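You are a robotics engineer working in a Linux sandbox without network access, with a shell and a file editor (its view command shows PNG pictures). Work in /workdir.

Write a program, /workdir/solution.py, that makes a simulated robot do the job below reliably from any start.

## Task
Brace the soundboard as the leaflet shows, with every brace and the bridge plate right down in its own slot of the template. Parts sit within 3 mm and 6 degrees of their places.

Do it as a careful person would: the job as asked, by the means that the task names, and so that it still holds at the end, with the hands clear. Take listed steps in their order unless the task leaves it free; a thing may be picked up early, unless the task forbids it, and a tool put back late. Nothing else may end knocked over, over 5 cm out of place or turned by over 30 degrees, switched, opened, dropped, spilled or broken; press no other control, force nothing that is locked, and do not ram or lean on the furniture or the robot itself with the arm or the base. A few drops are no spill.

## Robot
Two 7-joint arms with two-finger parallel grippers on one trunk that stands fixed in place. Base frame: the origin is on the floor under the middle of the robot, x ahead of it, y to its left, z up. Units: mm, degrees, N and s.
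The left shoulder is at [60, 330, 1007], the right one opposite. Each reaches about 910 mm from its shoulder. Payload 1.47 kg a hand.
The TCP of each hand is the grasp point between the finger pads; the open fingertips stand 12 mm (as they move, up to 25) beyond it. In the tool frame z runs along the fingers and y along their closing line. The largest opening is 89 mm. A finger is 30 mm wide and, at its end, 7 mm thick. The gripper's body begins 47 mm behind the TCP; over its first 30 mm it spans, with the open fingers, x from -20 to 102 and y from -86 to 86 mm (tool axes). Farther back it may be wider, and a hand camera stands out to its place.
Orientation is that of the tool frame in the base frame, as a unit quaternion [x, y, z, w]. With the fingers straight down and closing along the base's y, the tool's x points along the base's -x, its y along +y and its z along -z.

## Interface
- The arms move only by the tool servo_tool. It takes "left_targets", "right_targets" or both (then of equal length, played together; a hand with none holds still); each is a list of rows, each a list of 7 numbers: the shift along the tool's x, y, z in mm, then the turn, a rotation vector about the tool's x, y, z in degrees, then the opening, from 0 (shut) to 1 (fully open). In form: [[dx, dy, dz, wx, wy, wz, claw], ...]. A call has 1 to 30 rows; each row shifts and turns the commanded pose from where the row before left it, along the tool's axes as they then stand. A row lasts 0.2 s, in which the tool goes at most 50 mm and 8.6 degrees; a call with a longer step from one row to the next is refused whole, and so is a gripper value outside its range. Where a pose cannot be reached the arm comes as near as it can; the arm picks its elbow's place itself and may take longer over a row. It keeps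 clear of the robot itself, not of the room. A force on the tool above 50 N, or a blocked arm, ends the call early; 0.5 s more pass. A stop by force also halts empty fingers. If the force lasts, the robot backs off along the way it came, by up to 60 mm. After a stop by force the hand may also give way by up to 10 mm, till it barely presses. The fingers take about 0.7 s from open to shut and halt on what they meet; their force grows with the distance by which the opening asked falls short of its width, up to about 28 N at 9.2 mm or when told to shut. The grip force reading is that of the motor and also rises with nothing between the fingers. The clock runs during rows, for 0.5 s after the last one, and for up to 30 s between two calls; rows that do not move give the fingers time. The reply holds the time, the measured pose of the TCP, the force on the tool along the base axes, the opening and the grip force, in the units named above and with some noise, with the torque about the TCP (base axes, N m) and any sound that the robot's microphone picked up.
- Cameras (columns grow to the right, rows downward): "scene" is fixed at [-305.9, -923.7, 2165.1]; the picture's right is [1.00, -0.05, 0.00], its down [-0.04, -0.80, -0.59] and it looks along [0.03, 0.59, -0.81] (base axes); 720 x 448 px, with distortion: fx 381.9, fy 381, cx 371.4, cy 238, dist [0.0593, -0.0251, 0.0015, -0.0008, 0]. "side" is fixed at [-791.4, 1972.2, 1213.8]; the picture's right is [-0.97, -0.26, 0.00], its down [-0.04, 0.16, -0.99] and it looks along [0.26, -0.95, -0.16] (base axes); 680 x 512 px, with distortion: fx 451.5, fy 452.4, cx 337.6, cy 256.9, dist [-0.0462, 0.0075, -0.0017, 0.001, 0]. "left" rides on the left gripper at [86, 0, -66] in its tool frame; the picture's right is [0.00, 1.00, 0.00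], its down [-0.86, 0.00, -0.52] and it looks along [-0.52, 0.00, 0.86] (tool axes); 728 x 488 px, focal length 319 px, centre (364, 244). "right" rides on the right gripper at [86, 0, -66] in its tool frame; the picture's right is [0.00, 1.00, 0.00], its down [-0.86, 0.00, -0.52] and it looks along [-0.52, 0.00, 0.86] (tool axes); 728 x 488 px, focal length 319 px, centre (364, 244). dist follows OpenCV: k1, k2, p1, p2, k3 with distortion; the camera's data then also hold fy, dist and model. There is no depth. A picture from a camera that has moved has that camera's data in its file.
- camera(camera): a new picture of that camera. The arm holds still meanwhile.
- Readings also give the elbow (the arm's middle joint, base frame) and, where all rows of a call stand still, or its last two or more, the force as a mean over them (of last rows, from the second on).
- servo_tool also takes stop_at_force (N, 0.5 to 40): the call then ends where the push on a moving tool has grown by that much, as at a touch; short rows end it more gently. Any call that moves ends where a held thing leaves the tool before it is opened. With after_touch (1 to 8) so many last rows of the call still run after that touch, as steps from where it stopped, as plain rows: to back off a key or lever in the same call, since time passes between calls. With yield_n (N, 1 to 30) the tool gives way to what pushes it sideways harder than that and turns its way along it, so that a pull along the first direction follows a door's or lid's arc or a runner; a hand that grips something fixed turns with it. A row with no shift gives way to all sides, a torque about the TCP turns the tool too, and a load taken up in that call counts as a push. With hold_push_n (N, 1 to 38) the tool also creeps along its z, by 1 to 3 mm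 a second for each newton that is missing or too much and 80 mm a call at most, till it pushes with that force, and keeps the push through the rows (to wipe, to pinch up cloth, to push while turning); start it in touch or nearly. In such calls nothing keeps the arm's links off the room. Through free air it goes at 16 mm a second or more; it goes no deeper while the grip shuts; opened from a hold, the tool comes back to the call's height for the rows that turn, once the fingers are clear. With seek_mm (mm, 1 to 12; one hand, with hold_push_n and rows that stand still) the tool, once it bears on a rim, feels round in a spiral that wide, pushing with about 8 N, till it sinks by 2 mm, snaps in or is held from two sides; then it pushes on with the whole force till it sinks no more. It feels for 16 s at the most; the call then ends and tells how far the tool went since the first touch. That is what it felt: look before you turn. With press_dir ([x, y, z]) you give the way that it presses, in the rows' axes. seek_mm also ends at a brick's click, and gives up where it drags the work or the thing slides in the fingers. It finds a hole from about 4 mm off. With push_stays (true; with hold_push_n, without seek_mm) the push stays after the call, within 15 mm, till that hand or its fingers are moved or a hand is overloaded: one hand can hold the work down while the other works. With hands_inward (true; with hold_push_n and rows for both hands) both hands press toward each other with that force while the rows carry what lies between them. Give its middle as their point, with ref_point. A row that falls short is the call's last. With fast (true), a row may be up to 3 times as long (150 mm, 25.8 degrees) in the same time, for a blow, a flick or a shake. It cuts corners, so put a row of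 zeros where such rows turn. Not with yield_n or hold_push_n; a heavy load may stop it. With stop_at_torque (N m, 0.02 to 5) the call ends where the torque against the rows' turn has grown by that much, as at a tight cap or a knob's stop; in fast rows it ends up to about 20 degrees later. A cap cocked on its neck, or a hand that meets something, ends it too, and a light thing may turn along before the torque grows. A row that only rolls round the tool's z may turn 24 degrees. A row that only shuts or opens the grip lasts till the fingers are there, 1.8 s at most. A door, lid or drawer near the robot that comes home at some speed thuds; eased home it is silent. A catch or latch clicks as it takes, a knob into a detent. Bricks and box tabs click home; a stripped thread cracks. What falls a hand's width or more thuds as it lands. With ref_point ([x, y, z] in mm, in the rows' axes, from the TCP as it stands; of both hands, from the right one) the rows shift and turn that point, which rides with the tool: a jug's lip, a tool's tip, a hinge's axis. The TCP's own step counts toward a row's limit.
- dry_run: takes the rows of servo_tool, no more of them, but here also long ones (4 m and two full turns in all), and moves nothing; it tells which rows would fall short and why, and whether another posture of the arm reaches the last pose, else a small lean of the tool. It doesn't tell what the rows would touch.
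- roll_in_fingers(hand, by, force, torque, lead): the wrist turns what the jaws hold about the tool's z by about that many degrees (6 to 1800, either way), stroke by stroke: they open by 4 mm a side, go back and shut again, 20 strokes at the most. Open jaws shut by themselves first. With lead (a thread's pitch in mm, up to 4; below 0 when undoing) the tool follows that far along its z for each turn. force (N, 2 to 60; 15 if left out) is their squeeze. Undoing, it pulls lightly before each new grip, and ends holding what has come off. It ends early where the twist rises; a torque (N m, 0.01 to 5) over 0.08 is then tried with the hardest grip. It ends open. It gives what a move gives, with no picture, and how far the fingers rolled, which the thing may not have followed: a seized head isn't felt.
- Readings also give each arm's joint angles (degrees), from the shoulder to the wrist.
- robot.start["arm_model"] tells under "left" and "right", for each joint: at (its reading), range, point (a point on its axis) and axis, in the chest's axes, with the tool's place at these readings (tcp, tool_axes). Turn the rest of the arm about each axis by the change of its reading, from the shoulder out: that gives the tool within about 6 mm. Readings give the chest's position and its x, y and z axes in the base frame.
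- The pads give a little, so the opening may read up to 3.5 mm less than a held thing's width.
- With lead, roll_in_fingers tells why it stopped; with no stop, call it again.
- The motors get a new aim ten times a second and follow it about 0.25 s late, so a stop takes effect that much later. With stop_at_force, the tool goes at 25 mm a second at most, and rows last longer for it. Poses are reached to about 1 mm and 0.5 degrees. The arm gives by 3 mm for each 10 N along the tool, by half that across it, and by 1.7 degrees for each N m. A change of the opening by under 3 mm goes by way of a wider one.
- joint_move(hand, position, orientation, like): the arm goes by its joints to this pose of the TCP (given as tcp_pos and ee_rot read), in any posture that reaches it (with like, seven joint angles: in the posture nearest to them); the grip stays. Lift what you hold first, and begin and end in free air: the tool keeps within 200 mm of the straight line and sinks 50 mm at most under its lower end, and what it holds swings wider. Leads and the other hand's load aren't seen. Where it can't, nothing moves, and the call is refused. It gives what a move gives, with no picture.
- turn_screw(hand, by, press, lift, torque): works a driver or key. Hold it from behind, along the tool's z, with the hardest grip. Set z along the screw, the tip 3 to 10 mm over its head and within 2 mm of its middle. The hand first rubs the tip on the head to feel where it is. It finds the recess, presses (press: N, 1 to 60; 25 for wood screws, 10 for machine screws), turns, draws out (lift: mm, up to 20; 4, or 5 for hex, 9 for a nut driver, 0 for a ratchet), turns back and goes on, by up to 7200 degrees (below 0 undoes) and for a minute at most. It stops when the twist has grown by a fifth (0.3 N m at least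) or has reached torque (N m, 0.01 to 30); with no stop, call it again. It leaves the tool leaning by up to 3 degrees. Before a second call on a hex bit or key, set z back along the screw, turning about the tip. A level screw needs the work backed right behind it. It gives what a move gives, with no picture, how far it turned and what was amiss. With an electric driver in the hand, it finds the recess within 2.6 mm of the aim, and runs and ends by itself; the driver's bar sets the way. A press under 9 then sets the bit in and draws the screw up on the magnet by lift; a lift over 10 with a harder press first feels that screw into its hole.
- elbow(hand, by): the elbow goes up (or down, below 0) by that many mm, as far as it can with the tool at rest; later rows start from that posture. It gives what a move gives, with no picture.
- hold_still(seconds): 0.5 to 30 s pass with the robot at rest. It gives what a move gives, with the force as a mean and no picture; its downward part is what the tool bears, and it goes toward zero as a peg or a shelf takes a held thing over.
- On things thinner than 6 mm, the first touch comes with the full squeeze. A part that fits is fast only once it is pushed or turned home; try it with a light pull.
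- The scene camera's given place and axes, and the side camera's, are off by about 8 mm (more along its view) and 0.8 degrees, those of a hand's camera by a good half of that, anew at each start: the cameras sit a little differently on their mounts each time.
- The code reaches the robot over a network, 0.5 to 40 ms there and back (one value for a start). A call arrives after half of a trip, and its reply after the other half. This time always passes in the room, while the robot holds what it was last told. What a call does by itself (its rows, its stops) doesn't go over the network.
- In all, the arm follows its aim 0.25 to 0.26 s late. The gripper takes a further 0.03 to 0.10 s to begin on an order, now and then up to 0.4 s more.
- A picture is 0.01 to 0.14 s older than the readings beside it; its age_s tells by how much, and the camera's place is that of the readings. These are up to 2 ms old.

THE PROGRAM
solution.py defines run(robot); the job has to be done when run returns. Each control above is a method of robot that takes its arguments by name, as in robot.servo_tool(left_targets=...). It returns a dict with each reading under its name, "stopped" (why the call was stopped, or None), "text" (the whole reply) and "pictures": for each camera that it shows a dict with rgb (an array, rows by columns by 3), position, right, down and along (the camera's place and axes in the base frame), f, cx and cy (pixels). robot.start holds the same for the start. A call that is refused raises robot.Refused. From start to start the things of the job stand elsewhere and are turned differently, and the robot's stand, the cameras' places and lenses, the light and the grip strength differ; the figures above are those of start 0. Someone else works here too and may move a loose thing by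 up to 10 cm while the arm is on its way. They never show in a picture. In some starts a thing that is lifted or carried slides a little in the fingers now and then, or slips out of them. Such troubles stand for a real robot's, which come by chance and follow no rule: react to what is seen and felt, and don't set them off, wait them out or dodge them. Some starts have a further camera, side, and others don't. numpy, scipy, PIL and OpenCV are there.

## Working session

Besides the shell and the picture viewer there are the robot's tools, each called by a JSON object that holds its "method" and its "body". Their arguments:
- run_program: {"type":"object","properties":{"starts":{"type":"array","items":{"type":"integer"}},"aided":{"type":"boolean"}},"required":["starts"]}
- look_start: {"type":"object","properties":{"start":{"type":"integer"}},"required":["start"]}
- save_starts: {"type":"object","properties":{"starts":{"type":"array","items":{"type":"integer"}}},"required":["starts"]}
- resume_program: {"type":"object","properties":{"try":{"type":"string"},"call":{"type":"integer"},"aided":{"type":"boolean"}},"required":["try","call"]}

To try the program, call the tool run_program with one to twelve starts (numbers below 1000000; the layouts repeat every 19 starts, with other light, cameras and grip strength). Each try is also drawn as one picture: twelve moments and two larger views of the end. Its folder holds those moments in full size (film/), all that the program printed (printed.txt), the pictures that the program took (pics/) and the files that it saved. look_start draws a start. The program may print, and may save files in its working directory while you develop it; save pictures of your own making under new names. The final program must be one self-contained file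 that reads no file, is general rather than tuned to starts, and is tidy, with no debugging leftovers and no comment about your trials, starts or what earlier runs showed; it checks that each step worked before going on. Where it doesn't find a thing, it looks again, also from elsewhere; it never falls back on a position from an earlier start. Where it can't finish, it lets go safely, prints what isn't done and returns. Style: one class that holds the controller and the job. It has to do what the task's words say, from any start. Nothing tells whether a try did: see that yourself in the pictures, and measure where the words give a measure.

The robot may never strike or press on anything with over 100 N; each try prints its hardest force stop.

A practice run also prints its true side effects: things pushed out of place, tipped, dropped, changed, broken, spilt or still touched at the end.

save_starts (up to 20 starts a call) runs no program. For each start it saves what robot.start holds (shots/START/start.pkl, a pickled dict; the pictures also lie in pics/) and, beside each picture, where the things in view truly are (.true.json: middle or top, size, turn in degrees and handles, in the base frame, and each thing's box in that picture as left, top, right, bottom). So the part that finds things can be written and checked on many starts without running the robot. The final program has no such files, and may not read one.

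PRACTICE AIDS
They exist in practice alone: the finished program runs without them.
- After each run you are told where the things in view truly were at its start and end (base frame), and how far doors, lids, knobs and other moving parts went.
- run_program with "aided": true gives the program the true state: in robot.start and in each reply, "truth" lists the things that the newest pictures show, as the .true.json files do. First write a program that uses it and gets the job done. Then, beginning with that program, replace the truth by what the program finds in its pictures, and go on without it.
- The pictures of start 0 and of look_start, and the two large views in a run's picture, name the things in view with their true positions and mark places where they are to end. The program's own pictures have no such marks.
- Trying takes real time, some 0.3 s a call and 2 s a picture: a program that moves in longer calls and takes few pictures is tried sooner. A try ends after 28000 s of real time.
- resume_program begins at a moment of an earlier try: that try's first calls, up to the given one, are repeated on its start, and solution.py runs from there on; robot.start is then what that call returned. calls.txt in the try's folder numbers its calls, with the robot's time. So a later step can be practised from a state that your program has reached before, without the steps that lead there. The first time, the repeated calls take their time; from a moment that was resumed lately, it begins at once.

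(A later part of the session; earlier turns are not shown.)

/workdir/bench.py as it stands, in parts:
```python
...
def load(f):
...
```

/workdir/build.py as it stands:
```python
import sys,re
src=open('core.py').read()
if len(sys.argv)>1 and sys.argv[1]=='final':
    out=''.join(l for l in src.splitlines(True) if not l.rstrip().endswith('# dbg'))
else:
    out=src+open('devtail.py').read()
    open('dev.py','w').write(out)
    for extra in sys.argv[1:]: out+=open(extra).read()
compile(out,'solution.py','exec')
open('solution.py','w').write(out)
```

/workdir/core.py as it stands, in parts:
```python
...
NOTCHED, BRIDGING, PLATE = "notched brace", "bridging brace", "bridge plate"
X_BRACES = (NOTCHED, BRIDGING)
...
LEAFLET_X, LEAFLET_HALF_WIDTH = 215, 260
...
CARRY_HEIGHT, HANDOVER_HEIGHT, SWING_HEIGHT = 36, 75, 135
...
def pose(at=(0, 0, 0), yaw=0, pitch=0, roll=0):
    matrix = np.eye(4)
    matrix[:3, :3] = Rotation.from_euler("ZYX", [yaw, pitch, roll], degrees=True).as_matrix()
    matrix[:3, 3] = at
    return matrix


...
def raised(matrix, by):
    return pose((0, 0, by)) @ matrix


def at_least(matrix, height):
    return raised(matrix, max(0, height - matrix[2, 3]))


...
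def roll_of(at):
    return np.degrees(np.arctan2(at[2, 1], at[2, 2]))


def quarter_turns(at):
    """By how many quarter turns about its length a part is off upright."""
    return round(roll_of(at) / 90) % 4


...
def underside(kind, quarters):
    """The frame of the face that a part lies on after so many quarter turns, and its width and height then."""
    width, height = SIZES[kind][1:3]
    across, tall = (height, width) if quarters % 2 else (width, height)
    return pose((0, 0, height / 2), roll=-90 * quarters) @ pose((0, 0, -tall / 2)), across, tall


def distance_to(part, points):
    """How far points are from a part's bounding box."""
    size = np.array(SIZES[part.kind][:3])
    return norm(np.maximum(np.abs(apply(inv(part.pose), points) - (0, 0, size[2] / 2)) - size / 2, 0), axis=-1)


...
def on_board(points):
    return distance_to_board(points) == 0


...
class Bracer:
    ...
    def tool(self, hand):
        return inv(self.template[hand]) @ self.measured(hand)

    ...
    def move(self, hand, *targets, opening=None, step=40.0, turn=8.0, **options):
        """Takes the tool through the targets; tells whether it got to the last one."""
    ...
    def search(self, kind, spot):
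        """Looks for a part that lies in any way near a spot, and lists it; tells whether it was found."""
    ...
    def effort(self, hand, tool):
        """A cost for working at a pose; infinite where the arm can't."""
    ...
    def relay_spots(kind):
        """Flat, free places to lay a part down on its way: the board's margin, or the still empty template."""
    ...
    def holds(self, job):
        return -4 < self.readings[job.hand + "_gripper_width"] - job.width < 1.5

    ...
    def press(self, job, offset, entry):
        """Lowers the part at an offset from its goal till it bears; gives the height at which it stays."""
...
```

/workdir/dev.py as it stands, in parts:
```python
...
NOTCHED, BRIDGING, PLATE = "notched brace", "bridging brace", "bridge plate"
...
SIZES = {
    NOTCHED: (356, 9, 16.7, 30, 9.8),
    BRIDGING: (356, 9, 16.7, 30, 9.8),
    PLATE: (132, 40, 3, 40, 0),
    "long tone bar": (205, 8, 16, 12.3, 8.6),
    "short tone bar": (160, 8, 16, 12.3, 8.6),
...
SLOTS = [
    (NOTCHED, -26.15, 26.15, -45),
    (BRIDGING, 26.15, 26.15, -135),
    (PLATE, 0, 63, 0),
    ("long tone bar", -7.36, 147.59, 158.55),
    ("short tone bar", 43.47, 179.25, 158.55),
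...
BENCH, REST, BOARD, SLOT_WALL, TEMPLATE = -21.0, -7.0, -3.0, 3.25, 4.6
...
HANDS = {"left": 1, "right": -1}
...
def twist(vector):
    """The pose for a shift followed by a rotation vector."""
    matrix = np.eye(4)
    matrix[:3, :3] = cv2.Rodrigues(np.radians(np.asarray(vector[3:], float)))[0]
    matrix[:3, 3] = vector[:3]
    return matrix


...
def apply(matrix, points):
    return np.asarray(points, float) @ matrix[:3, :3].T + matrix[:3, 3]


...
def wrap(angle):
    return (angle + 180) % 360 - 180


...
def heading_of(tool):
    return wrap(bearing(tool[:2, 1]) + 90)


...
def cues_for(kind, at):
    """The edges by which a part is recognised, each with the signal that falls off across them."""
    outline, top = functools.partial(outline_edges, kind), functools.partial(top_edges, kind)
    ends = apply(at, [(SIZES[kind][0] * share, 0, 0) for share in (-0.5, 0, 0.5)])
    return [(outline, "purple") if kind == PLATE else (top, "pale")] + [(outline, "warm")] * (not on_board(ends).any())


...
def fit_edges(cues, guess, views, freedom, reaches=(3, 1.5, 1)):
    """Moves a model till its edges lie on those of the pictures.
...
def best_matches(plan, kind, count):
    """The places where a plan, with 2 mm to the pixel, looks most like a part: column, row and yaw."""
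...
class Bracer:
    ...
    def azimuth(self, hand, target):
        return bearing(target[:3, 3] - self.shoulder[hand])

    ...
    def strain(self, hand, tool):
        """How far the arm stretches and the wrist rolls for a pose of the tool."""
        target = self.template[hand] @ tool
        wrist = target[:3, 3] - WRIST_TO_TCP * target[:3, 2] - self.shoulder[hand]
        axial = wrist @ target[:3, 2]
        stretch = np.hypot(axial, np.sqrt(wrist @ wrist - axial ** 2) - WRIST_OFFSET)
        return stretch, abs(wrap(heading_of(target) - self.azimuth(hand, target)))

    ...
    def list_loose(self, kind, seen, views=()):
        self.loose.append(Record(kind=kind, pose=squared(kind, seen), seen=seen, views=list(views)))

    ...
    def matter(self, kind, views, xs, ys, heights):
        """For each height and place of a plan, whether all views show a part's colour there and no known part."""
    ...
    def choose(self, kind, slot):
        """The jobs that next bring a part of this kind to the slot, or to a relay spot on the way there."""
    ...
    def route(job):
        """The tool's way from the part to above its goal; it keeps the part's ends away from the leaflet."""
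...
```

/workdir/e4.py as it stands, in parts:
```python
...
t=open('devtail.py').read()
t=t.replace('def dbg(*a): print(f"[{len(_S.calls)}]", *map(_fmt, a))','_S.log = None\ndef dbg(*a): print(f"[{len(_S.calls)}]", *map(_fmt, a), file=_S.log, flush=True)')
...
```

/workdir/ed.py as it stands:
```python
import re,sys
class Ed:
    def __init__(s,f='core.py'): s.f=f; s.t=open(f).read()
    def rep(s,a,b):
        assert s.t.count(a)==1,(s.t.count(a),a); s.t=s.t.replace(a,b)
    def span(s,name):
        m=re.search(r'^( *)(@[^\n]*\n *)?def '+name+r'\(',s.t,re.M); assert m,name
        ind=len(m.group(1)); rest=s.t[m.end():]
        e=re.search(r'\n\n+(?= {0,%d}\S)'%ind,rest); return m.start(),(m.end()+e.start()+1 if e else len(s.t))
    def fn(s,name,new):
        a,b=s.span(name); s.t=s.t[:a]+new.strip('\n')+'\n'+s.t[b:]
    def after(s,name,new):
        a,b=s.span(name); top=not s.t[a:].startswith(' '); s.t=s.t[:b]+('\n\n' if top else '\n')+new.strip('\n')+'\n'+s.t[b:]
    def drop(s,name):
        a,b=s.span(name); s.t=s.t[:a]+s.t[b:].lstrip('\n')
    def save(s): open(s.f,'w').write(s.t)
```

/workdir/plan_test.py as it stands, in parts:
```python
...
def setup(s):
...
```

```bash
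cd /workdir && cp core.py core_v5.py && cat > e12.py <<'E'
from ed import Ed
e=Ed()
e.rep('''# Shifts along and across a slot at which a part that stays high is tried again.
PROBES = [(-0.8, 0), (0.8, 0), (0, -0.8), (0, 0.8), (-1.6, 0), (1.6, 0), (0, -1.5), (0, 1.5), (-2.6, 0), (2.6, 0),
          (-3.6, 0), (3.6, 0)]
''','''# Shifts along and across a slot at which a part that stays high is tried again.
ALONG = [(sign * shift, 0) for shift in (0.8, 1.6, 2.6, 3.6) for sign in (-1, 1)]
ACROSS = [(0, sign * shift) for shift in (0.7, 1.4) for sign in (-1, 1)]
''')
e.after('slot_edges','''
def probes(kind, height):
    """The shifts to try for a brace that stays at a height.

    Once the bridging brace straddles the notched one, a shift along its length would tip that over.
    """
    if kind == BRIDGING:
        return ALONG if height > 12 else ACROSS * 2
    return sorted(ALONG + ACROSS, key=norm)
''')
e.rep('''            if attempt or abs(self.readings[hand + "_joint angles"][2]) > 50:
''','''            joints = np.abs(self.readings[hand + "_joint angles"])
            if attempt or joints[2] > 50 or joints[4] > 110:
''')
e.rep('''        self.move(hand, raised(target, entry), step=6, stop_at_force=8)
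        best, probes = np.zeros(2), iter(PROBES if feel else ())
        lowest = height = self.press(job, best, entry)
        while height > 1 and self.holds(job) and (probe := next(probes, None)):
            height = self.press(job, best + probe, entry)
            if height < lowest - 1.2:
                best, lowest, probes = best + probe, height, iter(PROBES)
''','''        for stage in np.linspace(self.tool(hand)[2, 3] - target[2, 3], entry, 4)[1:]:
            self.move(hand, raised(target, stage), step=6, stop_at_force=8)
        best = np.zeros(2)
        lowest = height = self.press(job, best, entry)
        shifts = iter(probes(kind, height) if feel else ())
        while height > 1 and self.holds(job) and (shift := next(shifts, None)):
            height = self.press(job, best + shift, entry)
            if height < lowest - 1.2:
                best, lowest, shifts = best + shift, height, iter(probes(kind, height))
''')
e.rep('''        back = pose((min(0, LEAFLET_X - half - abs(job.grip[0, 3]) - start[0, 3]), 0, 0)) @ start
''','''        back = pose((min(0, LEAFLET_X - half - abs(job.grip[0, 3]) - start[0, 3]), 0, 0)) @ start
        if in_air(part.pose):
            back = back @ pose(roll=roll_of(job.goal) - roll_of(back))
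''')
e.after('on_board','''
def in_air(at):
    return at[2, 3] > HANDOVER_HEIGHT - 15
''')
e.rep('''                job.goal = job.part.pose
                if not self.move(hand, *way[1::-1], step=22, turn=6) and self.holds(job):
                    raise RuntimeError(f"the {hand} arm is stuck")
''','''                job.goal = self.refuge(job)
                over = at_least(raised(job.goal, 20), CARRY_HEIGHT) @ job.grip
                if not self.move(hand, way[1], over, step=22, turn=6) and self.holds(job):
                    raise RuntimeError(f"the {hand} arm is stuck")
''')
e.after('route','''
    def refuge(self, job):
        """Where a part is set down if its goal can't be reached: where it lay, or else on a relay spot."""
        if not in_air(job.part.pose):
            return job.part.pose
        spots = self.relay_spots(job.part.kind, quarter_turns(job.goal))
        return min(spots, key=lambda spot: self.effort(job.hand, spot @ job.grip))
''')
e.rep('''    def relay_spots(kind):''','''    def relay_spots(kind, quarters=0):''')
e.rep('''        return [pose(at, yaw + turn) for at, yaw in spots for turn in (0, 180)]''','''        return [pose(at, yaw + turn) @ inv(underside(kind, quarters)[0]) for at, yaw in spots for turn in (0, 180)]''')
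e.rep('''            goals = [spot @ inv(underside(part.kind, 1)[0]) for spot in self.relay_spots(part.kind)]
''','''            goals = self.relay_spots(part.kind, 1)
''')
e.rep('''        """Lifts the part and brings it over its goal, or else back; tells whether it is still held."""''','''        """Lifts the part and brings it over its goal, or else over a refuge; tells whether it is still held."""''')
e.rep('''        """The jobs that next bring a part of this kind to the slot, or to a relay spot on the way there."""
''','''        """The jobs that next bring a part of this kind to the slot, or to a relay spot on the way there.

        A bridging brace that lies across the notched one's slot is first laid aside.
        """
''')
e.rep('''        parts = [part for part in parts if on_board(part.pose[:3, 3])] or parts
''','''        parts = [part for part in parts if on_board(part.pose[:3, 3])] or parts
        covers = [part for part in self.loose if part.kind == BRIDGING and distance_to(part, (0, 0, 12)) < 12]
        if kind == NOTCHED and covers:
            parts, goals = covers, self.relay_spots(BRIDGING)
''')
e.rep('''        elsewhere = part is not None and norm((part.pose - slot)[:2, 3]) > 8
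''','''        elsewhere = part is not None and part.kind == kind and norm((part.pose - slot)[:2, 3]) > 8
''')
e.rep('''            spot = (self.tool(job.hand) @ inv(job.grip))[:3, 3]
            if left_at''','''            kind, spot = part.kind, (self.tool(job.hand) @ inv(job.grip))[:3, 3]
            if left_at''')
e.rep('''        While there are loose parts, one of them may hide a placed part; that one then stays listed.''','''        While there are loose parts, one of them may hide a short placed part; that one then stays listed.''')
e.rep('''            if state == "missing" and not self.search(part.kind, part.pose[:3, 3]) and self.loose:
''','''            lost = state == "missing" and not self.search(part.kind, part.pose[:3, 3])
            if lost and self.loose and part.kind not in X_BRACES:
''')
e.rep('''tries[index] % 4 == 0''','''tries[index] % 3 == 0''')
e.save()
E
python3 e12.py && python3 build.py && cat plan_test.py
```

```text
import sys,json,pickle,io,contextlib,time,numpy as np
import dev; from dev import *
dev.dbg=lambda *a:None
cross={0:(666,70),1:(616,26),2:(672,-30),3:(622,14),4:(620,-30),5:(682,-76),6:(664,-28),7:(616,76),8:(564,-124),9:(662,26),10:(674,-76),11:(668,-28),12:(674,-132),13:(420,-74),14:(666,-76),15:(678,-86),16:(616,20),17:(616,-128),18:(620,-88)}
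class R: pass
def setup(s):
    r=R(); r.start=pickle.load(open(f'shots/{s}/start.pkl','rb')); b=Bracer(r)
    x,y=cross[s]; T=pose((round((x-20)/50)*50+20,round((y-20)/50)*50+20,761)); b.template={h:T for h in HANDS}
    seen={}
    for cam in ('scene','left','right','side'):
        try: th=json.load(open(f'shots/{s}/pics/000_{cam}.true.json'))['things']
        except FileNotFoundError: continue
        for t in th:
            if t['name'] in SIZES: seen[tuple(t['centre'])]=t
    for t in seen.values():
        k=t['name']; c=apply(inv(T),t['centre']); c[2]=REST if k==PLATE else BENCH
        b.list_loose(k,pose(c,t['yaw']+(90 if k==PLATE else 0)))
    return b
if __name__=='__main__':
  rng=np.random.default_rng(int(sys.argv[3])); shift=float(sys.argv[4])
  for s in range(int(sys.argv[1]),19,int(sys.argv[2])):
    b=setup(s); out=[]; t0=time.time()
    for p in b.loose:
        a=rng.uniform(0,2*np.pi); d=np.array([np.cos(a),np.sin(a),0])*shift
        q=pose(d)@p.pose
        if shift and distance_to_board(apply(q,[(SIZES[p.kind][0]*u,0,10) for u in (-.5,0,.5)])).min()>25: p.pose=q
    for kind,x,y,yaw in SLOTS:
        slot=pose((x,y,0),yaw); w=''
        for _ in range(3):
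            jobs=b.choose(kind,slot)
            if jobs is None: w+='NONE'+str([np.round(p.pose[:2,3]+b.template['left'][:2,3]).tolist() for p in b.loose if p.kind==kind]); break
            j=jobs[0]; b.loose=[p for p in b.loose if p is not j.part]; w+=f'{j.hand[0]}{j.cost:.0f}'; a=b.awkwardness(j.part); w+=f'!{a:.0f}'*int(a>30)
            if norm(j.goal[:3,3]-slot[:3,3])<1: break
            b.list_loose(kind,j.goal); w+='>'
        b.placed.append(Record(kind=kind,pose=slot)); out.append(w)
    print(s,b.template['left'][:2,3],' '.join(out),f'{time.time()-t0:.0f}s',flush=True)
```

```bash
cd /workdir && cat > t14.py <<'E'
from plan_test import *
def maxstretch(b,job):
    way=[job.part.pose@job.grip,*b.route(job)]
    b.aim[job.hand]=b.template[job.hand]@way[0]
    h=wrap(heading_of(b.aim[job.hand])-b.azimuth(job.hand,b.aim[job.hand]))
    b.readings[job.hand+"_joint angles"]=[0]*6+[HANDS[job.hand]*h]
    rows=b.rows(job.hand,way[1:],22,6,True); T=way[0]; out=[]
    for r in rows: T=T@twist(r[:6]); out.append(b.strain(job.hand,T)[0])
    return max(out),out[-1]
rng=np.random.default_rng(0)
for s in (13,12,0,5,7,17):
    b=setup(s); line=[]
    for kind,x,y,yaw in SLOTS:
        if kind==PLATE: continue
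        slot=pose((x,y,0),yaw); b.loose=[]
        q=rng.choice([1,3]); side=rng.choice([-1,1])
        at=pose((rng.uniform(-100,100),side*rng.uniform(310,400),BENCH),rng.uniform(-20,20)+180*rng.integers(2))@inv(underside(kind,q)[0])
        b.list_loose(kind,at); jobs=b.choose(kind,slot)
        line.append('none' if not jobs else '/'.join('%.0f(%.0f)'%maxstretch(b,j) for j in jobs))
        b.placed.append(Record(kind=kind,pose=slot))
    print(s,b.template['left'][:2,3],' '.join(line),flush=True)
E
time python3 t14.py
```

```text
13 [420. -80.] 576(300)/424(417) 321(321)/458(425) 389(389)/516(468) 611(366)/523(415) 332(332)/543(543) 339(339)/526(333) 380(380)/506(322) 467(467)/523(523) 428(428)/490(339) 508(508)/622(622) 619(508)/577(577)
12 [ 670. -130.] 495(365)/608(608) 508(508)/568(568) 554(508)/611(611) 525(428)/606(606) 512(373)/614(614) 612(332)/599(599) 612(374)/611(611) 549(365)/575(575) 617(467)/517(464) 627(365)/603(603) 490(365)/476(476)
0 [670.  70.] 558(429)/515(515) 531(365)/599(599) 565(365)/521(521) 610(428)/566(566) 578(373)/594(594) 534(365)/576(576) 466(366)/563(563) 586(467)/517(505) 581(339)/526(434) 536(339)/526(507) 603(365)/621(621)
5 [670. -80.] 424(365)/567(567) 475(429)/603(603) 438(389)/606(606) 611(455)/600(600) 582(373)/613(613) 526(339)/535(535) 612(374)/632(632) 514(339)/526(444) 496(365)/490(490) 458(365)/607(607) 540(365)/481(481)
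7 [620.  70.] 530(339)/609(609) 533(339)/608(608) 468(339)/526(513) 556(508)/497(431) 530(373)/626(626) 508(508)/497(443) 511(340)/556(556) 408(346)/607(607) 528(508)/497(389) 422(365)/594(594) 572(508)/583(583)
17 [ 620. -130.] 585(339)/526(501) 573(339)/576(576) 554(339)/593(593) 539(365)/573(573) 465(373)/593(593) 592(365)/486(427) 555(366)/590(590) 590(388)/627(627) 562(508)/503(503) 402(365)/553(553) 559(334)/601(601)
real	3m7.711s
user	3m5.012s
sys	0m0.266s
```

```bash
cd /workdir && (MAXC=5 timeout 560 python3 harvest.py runs/017_start1016 runs/017_start1011 > b0.txt 2>&1 &  MAXC=12 timeout 560 python3 harvest.py runs/017_start1019 runs/017_start1017 > b1.txt 2>&1; wait); cat b0.txt b1.txt; ls cases | wc -l
```

```text
runs/017_start1016 5
runs/017_start1011 5
runs/017_start1019 12
runs/017_start1017 8
112
```

```bash
cd /workdir && ls cases | grep 017_ | tr '\n' ' '; cat > t15.py <<'E'
import sys; from bench import *
dev.dbg=lambda *a:None
for f in sys.argv[1:]:
    b,c,views,truth=load('cases/'+f+'.pkl'); kind=c['kind']; length=SIZES[kind][0]; spot=c['spot']
    xs, ys = (middle + np.arange(-150 - length / 2, 150 + length / 2, 2) for middle in spot[:2])
    heights = np.arange(BENCH + 3, 44, 2.5); matter=b.matter(kind,views,xs,ys,heights)
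    layer, row, column = np.nonzero(matter > 0.3); points = np.c_[xs[column], ys[row], heights[layer]]
    print(f,kind,'spot',np.round(spot),'truth',truth)
    for rank,(u,v,yaw) in enumerate(best_matches(cv2.GaussianBlur(matter.max(0),(0,0),1),kind,14)):
        if not truth or norm(np.array([xs[u],ys[v]])-truth[0][0][:2])>15+length/8: continue
        along, across, height = apply(inv(pose((xs[u], ys[v], 0), yaw)), points).T
        member = (np.abs(along) < 0.45 * length) & (np.abs(across) < SIZES[kind][1] / 2 + 4)
        slope, middle = np.polyfit(along[member], height[member], 1)
        print('  rank',rank,xs[u],ys[v],yaw,'n',member.sum(),'slope',round(slope,3),'mid',round(middle,1))
        for roll in range(0,360,45):
            w,h=SIZES[kind][1:3]; tall=abs(w*np.sin(np.radians(roll)))+abs(h*np.cos(np.radians(roll))); line=[]
            for up,reach in ((-2,6),(3,6),(0.5,3),(6,4)):
                guess=pose((xs[u], ys[v], middle + up-tall/2), yaw, -np.degrees(np.arctan(slope)),roll)@pose((0,0,-h/2))
                fit = fit_edges(cues_for(kind, guess), guess, views, (5, 5, 5, 8, 4, 4), (reach, 3, 1.5, 1))
                line.append(f"s{fit.support:.2f} n{fit.count/length:.1f} e{norm(apply(fit.pose,(0,0,h/2))-truth[0][0]):4.1f} r{roll_of(fit.pose):4.0f}")
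            print('    ',roll,' | '.join(line))
        break
E
python3 - <<'E'
from ed import Ed
e=Ed()
e.rep('''votes.min(0).filled(0) * (votes.count(0) > 1) * free''','''votes.min(0).filled(0) * np.clip((votes.count(0) - 1) / 2, 0, 1) * free''')
e.rep('''np.nonzero(matter > 0.5)''','''np.nonzero(matter > 0.3)''')
e.rep('''(-14, 2, -1.5), (14, 2, -1.5)''','''(-14, 2, -1), (14, 2, -1)''')
e.save()
E
python3 build.py; (python3 t15.py 012_start1007_347 012_start1016_087 012_start1001_126 012_start1001_087 > b0.txt 2>&1 & python3 t15.py 017_start1016_132 017_start1019_295 017_start1017_271 017_start1019_334 > b1.txt 2>&1; wait); cat b0.txt b1.txt
```

```text
012_start1017_086.pkl 012_start1017_161.pkl 012_start1017_183.pkl 017_start1011_086.pkl 017_start1011_183.pkl 017_start1011_329.pkl 017_start1011_354.pkl 017_start1011_407.pkl 017_start1016_087.pkl 017_start1016_132.pkl 017_start1016_173.pkl 017_start1016_185.pkl 017_start1016_198.pkl 017_start1017_086.pkl 017_start1017_271.pkl 017_start1017_445.pkl 017_start1017_601.pkl 017_start1017_643.pkl 017_start1017_697.pkl 017_start1017_801.pkl 017_start1017_910.pkl 017_start1019_125.pkl 017_start1019_142.pkl 017_start1019_190.pkl 017_start1019_253.pkl 017_start1019_295.pkl 017_start1019_334.pkl 017_start1019_346.pkl 017_start1019_358.pkl 017_start1019_370.pkl 017_start1019_383.pkl 017_start1019_395.pkl 017_start1019_408.pkl 012_start1007_347 stub brace spot [ 81. -23.  53.] truth [(array([ 84.06, -18.63,  12.89]), 0)]
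  rank 1 89.68990135700909 -20.364336605517593 164 n 296 slope 0.077 mid 18.9
     0 s0.99 n3.2 e 0.8 r  -1 | s0.99 n3.2 e 0.8 r  -1 | s0.67 n2.1 e 6.9 r  -1 | s0.68 n2.2 e 7.1 r  -2
     45 s0.99 n3.2 e 0.8 r  -1 | s0.99 n3.2 e 0.8 r  -1 | s0.30 n0.8 e 7.9 r  44 | s0.38 n1.2 e 8.5 r  -3
     90 s0.31 n1.1 e 3.9 r 134 | s0.49 n1.3 e13.0 r  41 | s0.35 n1.1 e 8.8 r  74 | s0.50 n1.6 e 9.8 r  74
     135 s0.62 n1.1 e 2.8 r 144 | s0.77 n2.3 e 7.1 r 179 | s0.30 n0.8 e 4.5 r 130 | s0.76 n2.3 e 7.1 r 179
     180 s0.77 n2.3 e 1.3 r 180 | s0.76 n2.3 e 7.1 r 179 | s0.76 n2.3 e 7.1 r 179 | s0.77 n2.3 e 7.1 r 179
     225 s0.77 n2.3 e 7.1 r 179 | s0.76 n2.3 e 7.1 r 179 | s0.29 n0.9 e 7.7 r-141 | s0.72 n2.2 e 7.3 r-176
     270 s0.39 n1.1 e 9.1 r -47 | s0.32 n1.2 e 9.4 r-139 | s0.42 n0.8 e 8.0 r-121 | s0.39 n1.4 e12.1 r-139
     315 s0.99 n3.2 e 0.8 r  -1 | s0.99 n3.2 e 0.8 r  -1 | s0.28 n0.6 e 6.7 r -50 | s0.77 n2.0 e 7.1 r  -6
012_start1016_087 notched brace spot [  3. 290.  52.] truth [(array([  2.06, 283.05, -13.2 ]), 0)]
  rank 0 2.8005644689385942 284.1977812530558 0 n 4174 slope -0.0 mid -4.9
     0 s0.80 n2.2 e 2.5 r  13 | s0.77 n2.1 e 2.8 r  15 | s0.98 n2.7 e 1.1 r  -1 | s0.77 n2.1 e 2.8 r  15
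     45 s0.77 n2.1 e 2.7 r  15 | s0.77 n2.1 e 2.8 r  15 | s0.77 n2.1 e 2.7 r  14 | s0.98 n2.7 e 1.1 r   1
     90 s0.40 n1.0 e 5.2 r  31 | s0.43 n1.1 e12.7 r 146 | s0.45 n1.2 e 4.4 r  33 | s0.37 n0.9 e16.6 r 131
     135 s0.48 n1.2 e 2.3 r 151 | s0.55 n1.3 e 4.9 r 161 | s0.41 n1.1 e 5.2 r 155 | s0.58 n1.3 e 5.4 r 177
     180 s0.71 n1.6 e 3.3 r-163 | s0.71 n1.6 e 3.4 r-163 | s0.84 n1.9 e 1.5 r 178 | s0.71 n1.6 e 3.4 r-163
     225 s0.71 n1.6 e 3.3 r-163 | s0.70 n1.6 e 3.3 r-163 | s0.60 n1.5 e 2.8 r-146 | s0.68 n1.6 e 3.4 r-163
     270 s0.49 n1.3 e 2.1 r-147 | s0.42 n1.1 e 5.1 r -34 | s0.45 n1.2 e 5.3 r-148 | s0.34 n0.9 e14.7 r -50
     315 s0.73 n2.0 e 2.6 r -18 | s0.73 n2.0 e 2.6 r -18 | s0.88 n2.4 e 1.4 r  -2 | s0.67 n1.8 e 3.2 r  -2
012_start1001_126 notched brace spot [-80   0] truth [(array([ -9.23, 170.91,  12.79]), 0)]
  rank 1 40.0 156.0 156 n 3917 slope -0.014 mid 17.0
     0 s0.68 n0.9 e32.9 r  -2 | s0.68 n0.9 e31.0 r  -3 | s0.68 n0.9 e31.2 r  -2 | s0.30 n0.4 e51.9 r -12
     45 s0.65 n0.9 e38.2 r  -3 | s0.32 n0.4 e47.5 r -16 | s0.69 n0.9 e32.7 r  -2 | s0.29 n0.4 e63.3 r  -5
     90 s0.61 n0.8 e39.5 r 112 | s0.32 n0.4 e45.9 r 102 | s0.24 n0.3 e51.8 r  93 | s0.49 n0.6 e39.1 r  90
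     135 s0.22 n0.2 e53.3 r 135 | s0.31 n0.2 e49.4 r 140 | s0.30 n0.2 e57.2 r 134 | s0.60 n0.7 e57.0 r 179
     180 s0.63 n0.8 e56.7 r 178 | s0.64 n0.8 e57.2 r 178 | s0.64 n0.8 e51.2 r 178 | s0.31 n0.4 e51.1 r 167
     225 s0.57 n0.7 e86.7 r 178 | s0.58 n0.7 e75.9 r 178 | s0.61 n0.7 e64.2 r 178 | s0.30 n0.4 e51.9 r 175
     270 s0.56 n0.7 e54.3 r -67 | s0.39 n0.5 e35.3 r -77 | s0.25 n0.3 e40.7 r -89 | s0.46 n0.6 e56.5 r -90
     315 s0.75 n0.6 e34.3 r -39 | s0.30 n0.4 e57.4 r -12 | s0.25 n0.2 e53.1 r -34 | s0.66 n0.9 e31.8 r  -2
012_start1001_087 notched brace spot [ -9. 171.  51.] truth [(array([-10.58, 171.14,  12.54]), 0)]
  rank 0 -11.258892707065758 171.40361147836794 158 n 4295 slope -0.002 mid 20.5
     0 s0.79 n2.1 e 0.8 r   0 | s0.79 n2.1 e 0.8 r   1 | s0.79 n2.1 e 0.8 r   0 | s0.79 n2.2 e 0.8 r   0
     45 s0.79 n2.2 e 0.8 r   1 | s0.78 n2.1 e 0.8 r   1 | s0.77 n2.1 e 0.8 r   1 | s0.79 n2.1 e 0.8 r   1
     90 s0.37 n0.9 e 7.1 r 135 | s0.46 n1.2 e10.5 r 134 | s0.21 n0.5 e 5.1 r 100 | s0.13 n0.3 e20.0 r  83
     135 s0.55 n1.3 e 4.3 r-176 | s0.71 n1.6 e 1.8 r 180 | s0.45 n1.2 e 2.3 r 133 | s0.69 n1.6 e 1.3 r 179
     180 s0.70 n1.6 e 0.5 r-180 | s0.70 n1.6 e 0.6 r-180 | s0.70 n1.6 e 0.6 r-180 | s0.70 n1.6 e 0.5 r-180
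     225 s0.71 n1.6 e 0.6 r-180 | s0.71 n1.6 e 0.7 r-180 | s0.44 n0.5 e 2.9 r-155 | s0.71 n1.6 e 0.6 r-180
     270 s0.38 n0.9 e 8.6 r -45 | s0.34 n0.9 e 9.5 r-137 | s0.25 n0.6 e 2.9 r -92 | s0.44 n1.1 e 9.0 r -70
     315 s0.64 n1.7 e 2.7 r   5 | s0.79 n2.1 e 0.8 r   0 | s0.47 n1.2 e 2.2 r -46 | s0.79 n2.1 e 0.8 r   0
017_start1016_132 bridging brace spot [  -3. -233.   50.] truth [(array([  -2.74, -281.1 ,  -17.17]), 90)]
  rank 0 -4.5779918240963084 -281.3117402677267 2 n 8434 slope -0.002 mid -8.7
     0 s0.49 n1.3 e 6.0 r -16 | s0.50 n1.3 e 6.1 r -17 | s0.49 n1.3 e 5.5 r   2 | s0.37 n0.9 e 5.4 r -10
     45 s0.51 n1.3 e 2.8 r  68 | s0.51 n1.3 e 2.7 r  68 | s0.54 n1.3 e 3.1 r  63 | s0.51 n1.3 e 2.8 r  68
     90 s0.64 n1.6 e 0.6 r  92 | s0.64 n1.6 e 0.5 r  92 | s0.64 n1.6 e 0.6 r  92 | s0.62 n1.6 e 0.6 r  93
     135 s0.62 n1.6 e 3.9 r 128 | s0.63 n1.6 e 3.9 r 128 | s0.61 n1.6 e 3.6 r 128 | s0.62 n1.6 e 4.0 r 128
     180 s0.55 n1.4 e 1.7 r-178 | s0.54 n1.4 e 3.0 r-179 | s0.53 n1.4 e 2.4 r-177 | s0.50 n1.3 e 6.0 r-179
     225 s0.78 n2.0 e 0.6 r -91 | s0.78 n2.0 e 0.5 r -91 | s0.59 n1.5 e 2.4 r-111 | s0.78 n2.0 e 0.6 r -91
     270 s0.77 n1.9 e 0.6 r -89 | s0.77 n1.9 e 0.6 r -89 | s0.77 n1.9 e 0.6 r -90 | s0.77 n1.9 e 0.6 r -90
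     315 s0.71 n1.8 e 3.6 r -52 | s0.71 n1.8 e 3.6 r -52 | s0.71 n1.8 e 3.5 r -53 | s0.72 n1.8 e 3.6 r -52
017_start1019_295 finger brace spot [-92. -92.  57.] truth [(array([-100.1 , -106.07,   11.8 ]), 61)]
  rank 0 -100.72703207592386 -107.10224695671944 164 n 1675 slope -0.01 mid 15.6
     0 s0.42 n1.1 e 4.9 r  41 | s0.70 n1.1 e 2.9 r  27 | s0.70 n1.1 e 3.1 r  28 | s0.66 n1.0 e 3.9 r  31
     45 s0.97 n1.6 e 0.9 r  59 | s0.97 n1.6 e 0.8 r  59 | s0.97 n1.6 e 0.8 r  59 | s0.97 n1.6 e 0.9 r  59
     90 s0.65 n1.9 e 4.1 r  91 | s0.66 n2.0 e 4.2 r  91 | s0.95 n2.0 e 0.4 r  64 | s0.95 n2.0 e 0.5 r  64
     135 s0.69 n2.0 e 2.0 r  99 | s0.69 n2.0 e 2.0 r  99 | s0.69 n2.0 e 2.0 r  99 | s0.68 n2.0 e 2.0 r  99
     180 s0.44 n1.3 e 7.8 r 174 | s0.33 n1.0 e 1.5 r-166 | s0.31 n0.9 e 2.3 r 177 | s0.31 n0.9 e 2.6 r 173
     225 s0.66 n1.1 e 0.5 r-118 | s0.66 n1.1 e 0.7 r-120 | s0.66 n1.1 e 0.5 r-118 | s0.39 n1.1 e 2.9 r-138
     270 s0.54 n1.6 e 5.3 r -84 | s0.54 n1.6 e 5.0 r -85 | s0.52 n1.6 e 5.2 r -85 | s0.65 n1.1 e 0.5 r-118
     315 s0.48 n1.4 e 1.9 r -82 | s0.48 n1.4 e 2.1 r -82 | s0.48 n1.4 e 1.8 r -79 | s0.49 n1.5 e 1.9 r -82
017_start1017_271 notched brace spot [-26.  26.   0.] truth [(array([-24.18,  27.08,   8.4 ]), 62)]
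  rank 0 -24.15 26.15 134 n 8926 slope -0.002 mid 17.2
     0 s0.30 n0.8 e 3.5 r  15 | s0.68 n1.0 e 2.6 r  26 | s0.33 n0.9 e 2.8 r  20 | s0.34 n0.9 e 2.9 r  23
     45 s0.69 n1.7 e 1.6 r  69 | s0.93 n1.3 e 1.1 r  66 | s0.68 n1.7 e 1.6 r  70 | s0.75 n1.9 e 1.3 r  68
     90 s0.64 n1.6 e 2.9 r  81 | s0.64 n1.6 e 2.9 r  81 | s0.63 n1.6 e 2.4 r  78 | s0.63 n1.6 e 2.3 r  78
     135 s0.58 n1.4 e 2.1 r 100 | s0.58 n1.5 e 2.1 r 100 | s0.58 n1.5 e 2.2 r 100 | s0.58 n1.5 e 2.1 r 100
     180 s0.26 n0.6 e 2.8 r-172 | s0.27 n0.6 e 4.3 r-163 | s0.31 n0.7 e 2.5 r-164 | s0.29 n0.7 e 5.4 r-162
     225 s0.82 n1.1 e 0.7 r-121 | s0.35 n0.4 e 6.3 r-149 | s0.81 n1.1 e 0.9 r-120 | s0.82 n1.1 e 1.0 r-121
     270 s0.57 n1.4 e 2.7 r-101 | s0.57 n1.4 e 2.6 r-101 | s0.65 n1.6 e 1.2 r-112 | s0.70 n1.8 e 1.0 r-114
     315 s0.45 n1.1 e 2.3 r -75 | s0.46 n1.2 e 2.3 r -79 | s0.72 n0.8 e 4.2 r -56 | s0.46 n1.1 e 1.2 r -75
017_start1019_334 finger brace spot [-80   0] truth [(array([-100.1 , -106.07,   11.8 ]), 61)]
  rank 0 -103.0 -103.0 172 n 1219 slope -0.072 mid 16.3
     0 s0.42 n0.6 e 0.7 r  33 | s0.47 n0.6 e 1.8 r  31 | s0.51 n1.0 e 3.6 r  12 | s0.45 n0.9 e 3.1 r   9
     45 s0.95 n1.0 e 0.5 r  63 | s0.93 n0.9 e 1.1 r  63 | s0.90 n1.0 e 2.5 r  64 | s0.97 n0.8 e 1.1 r  60
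     90 s0.77 n1.5 e 3.2 r  94 | s0.76 n1.5 e 3.2 r  94 | s0.76 n1.5 e 3.2 r  94 | s0.95 n1.0 e 0.2 r  64
     135 s0.24 n0.4 e 3.6 r 120 | s0.72 n1.4 e 2.8 r  94 | s0.20 n0.4 e 4.1 r 114 | s0.76 n1.5 e 3.2 r  94
     180 s0.24 n0.5 e 8.3 r 171 | s0.58 n1.1 e 2.8 r-180 | s0.52 n1.0 e 4.9 r-178 | s0.73 n1.4 e 1.6 r-178
     225 s0.40 n0.8 e 4.3 r-109 | s0.60 n0.9 e 1.5 r-130 | s0.42 n0.7 e 4.2 r-134 | s0.73 n0.4 e 1.5 r-126
     270 s0.60 n1.2 e 5.0 r -86 | s0.58 n1.2 e 4.8 r -85 | s0.49 n1.1 e 4.7 r -86 | s0.28 n0.6 e 5.4 r -99
     315 s0.28 n0.6 e10.3 r -81 | s0.26 n0.4 e 3.8 r -61 | s0.25 n0.4 e 5.2 r -65 | s0.50 n1.1 e 4.3 r -86
```

```bash
cd /workdir && mkdir -p fits && cat > t16.py <<'E'
import sys,os; from bench import *
dev.dbg=lambda *a:(scores.append(a[1]) if a[0]=='match' else None)
for f in sorted(glob.glob('cases/*.pkl'))[int(sys.argv[1])::int(sys.argv[2])]:
    o='fits/'+f[6:]
    if os.path.exists(o): continue
    b,c,views,truth=load(f); kind=c['kind']; length=SIZES[kind][0]; spot=c['spot']; scores=[]; out=[]
    xs, ys = (middle + np.arange(-150 - length / 2, 150 + length / 2, 2) for middle in spot[:2])
    heights = np.arange(BENCH + 3, 44, 2.5); matter=b.matter(kind,views,xs,ys,heights)
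    layer, row, column = np.nonzero(matter > 0.3); points = np.c_[xs[column], ys[row], heights[layer]]
    for rank,(u,v,yaw) in enumerate(best_matches(cv2.GaussianBlur(matter.max(0),(0,0),1),kind,8)):
        near=bool(truth) and min(norm(np.array([xs[u],ys[v]])-t[0][:2]) for t in truth)<15+length/8
        along, across, height = apply(inv(pose((xs[u], ys[v], 0), yaw)), points).T
        member = (np.abs(along) < 0.45 * length) & (np.abs(across) < SIZES[kind][1] / 2 + 4)
        if member.sum()<20: continue
        slope, middle = np.polyfit(along[member], height[member], 1)
        for roll in (0,) if kind==PLATE else range(0,360,45):
            w,h=SIZES[kind][1:3]; tall=abs(w*np.sin(np.radians(roll)))+abs(h*np.cos(np.radians(roll)))
            for opt,(up,reach) in enumerate(((-2,6),(5,4),(0.5,3),(3,6))[:4 if near else 2]):
                guess=pose((xs[u], ys[v], middle + up-tall/2), yaw, -np.degrees(np.arctan(slope)),roll)@pose((0,0,-h/2))
                fit = fit_edges(cues_for(kind, guess), guess, views, (5, 5, 5, 8, 4, 4), (reach, 3, 1.5, 1))
                axis = apply(fit.pose, [(length * share, 0, h / 2) for share in (0, -0.3, 0.3)])
                taken = any(np.median(distance_to(part, axis)) < 1.5 for part in b.loose + b.placed)
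                out.append(dict(rank=rank,score=scores[rank],roll0=roll,opt=opt,pose=fit.pose,support=fit.support,count=fit.count,taken=taken,near=near,
                                err=min([norm(axis[0]-t[0]) for t in truth],default=99)))
    pickle.dump(dict(kind=kind,truth=truth,spot=spot,fits=out),open(o,'wb')); print(f,len(out),flush=True)
E
nohup python3 t16.py 0 2 > b0.txt 2>&1 &
cd /workdir; nohup python3 t16.py 1 2 > b1.txt 2>&1 &
sleep 570; ls fits | wc -l
```

```text
39
```

```bash
cd /workdir; sleep 575; ls fits | wc -l
```

```text
69
```

```bash
cd /workdir; for i in $(seq 56); do pgrep -f t16.py >/dev/null || break; sleep 10; done; ls fits | wc -l
```

```text
91
```

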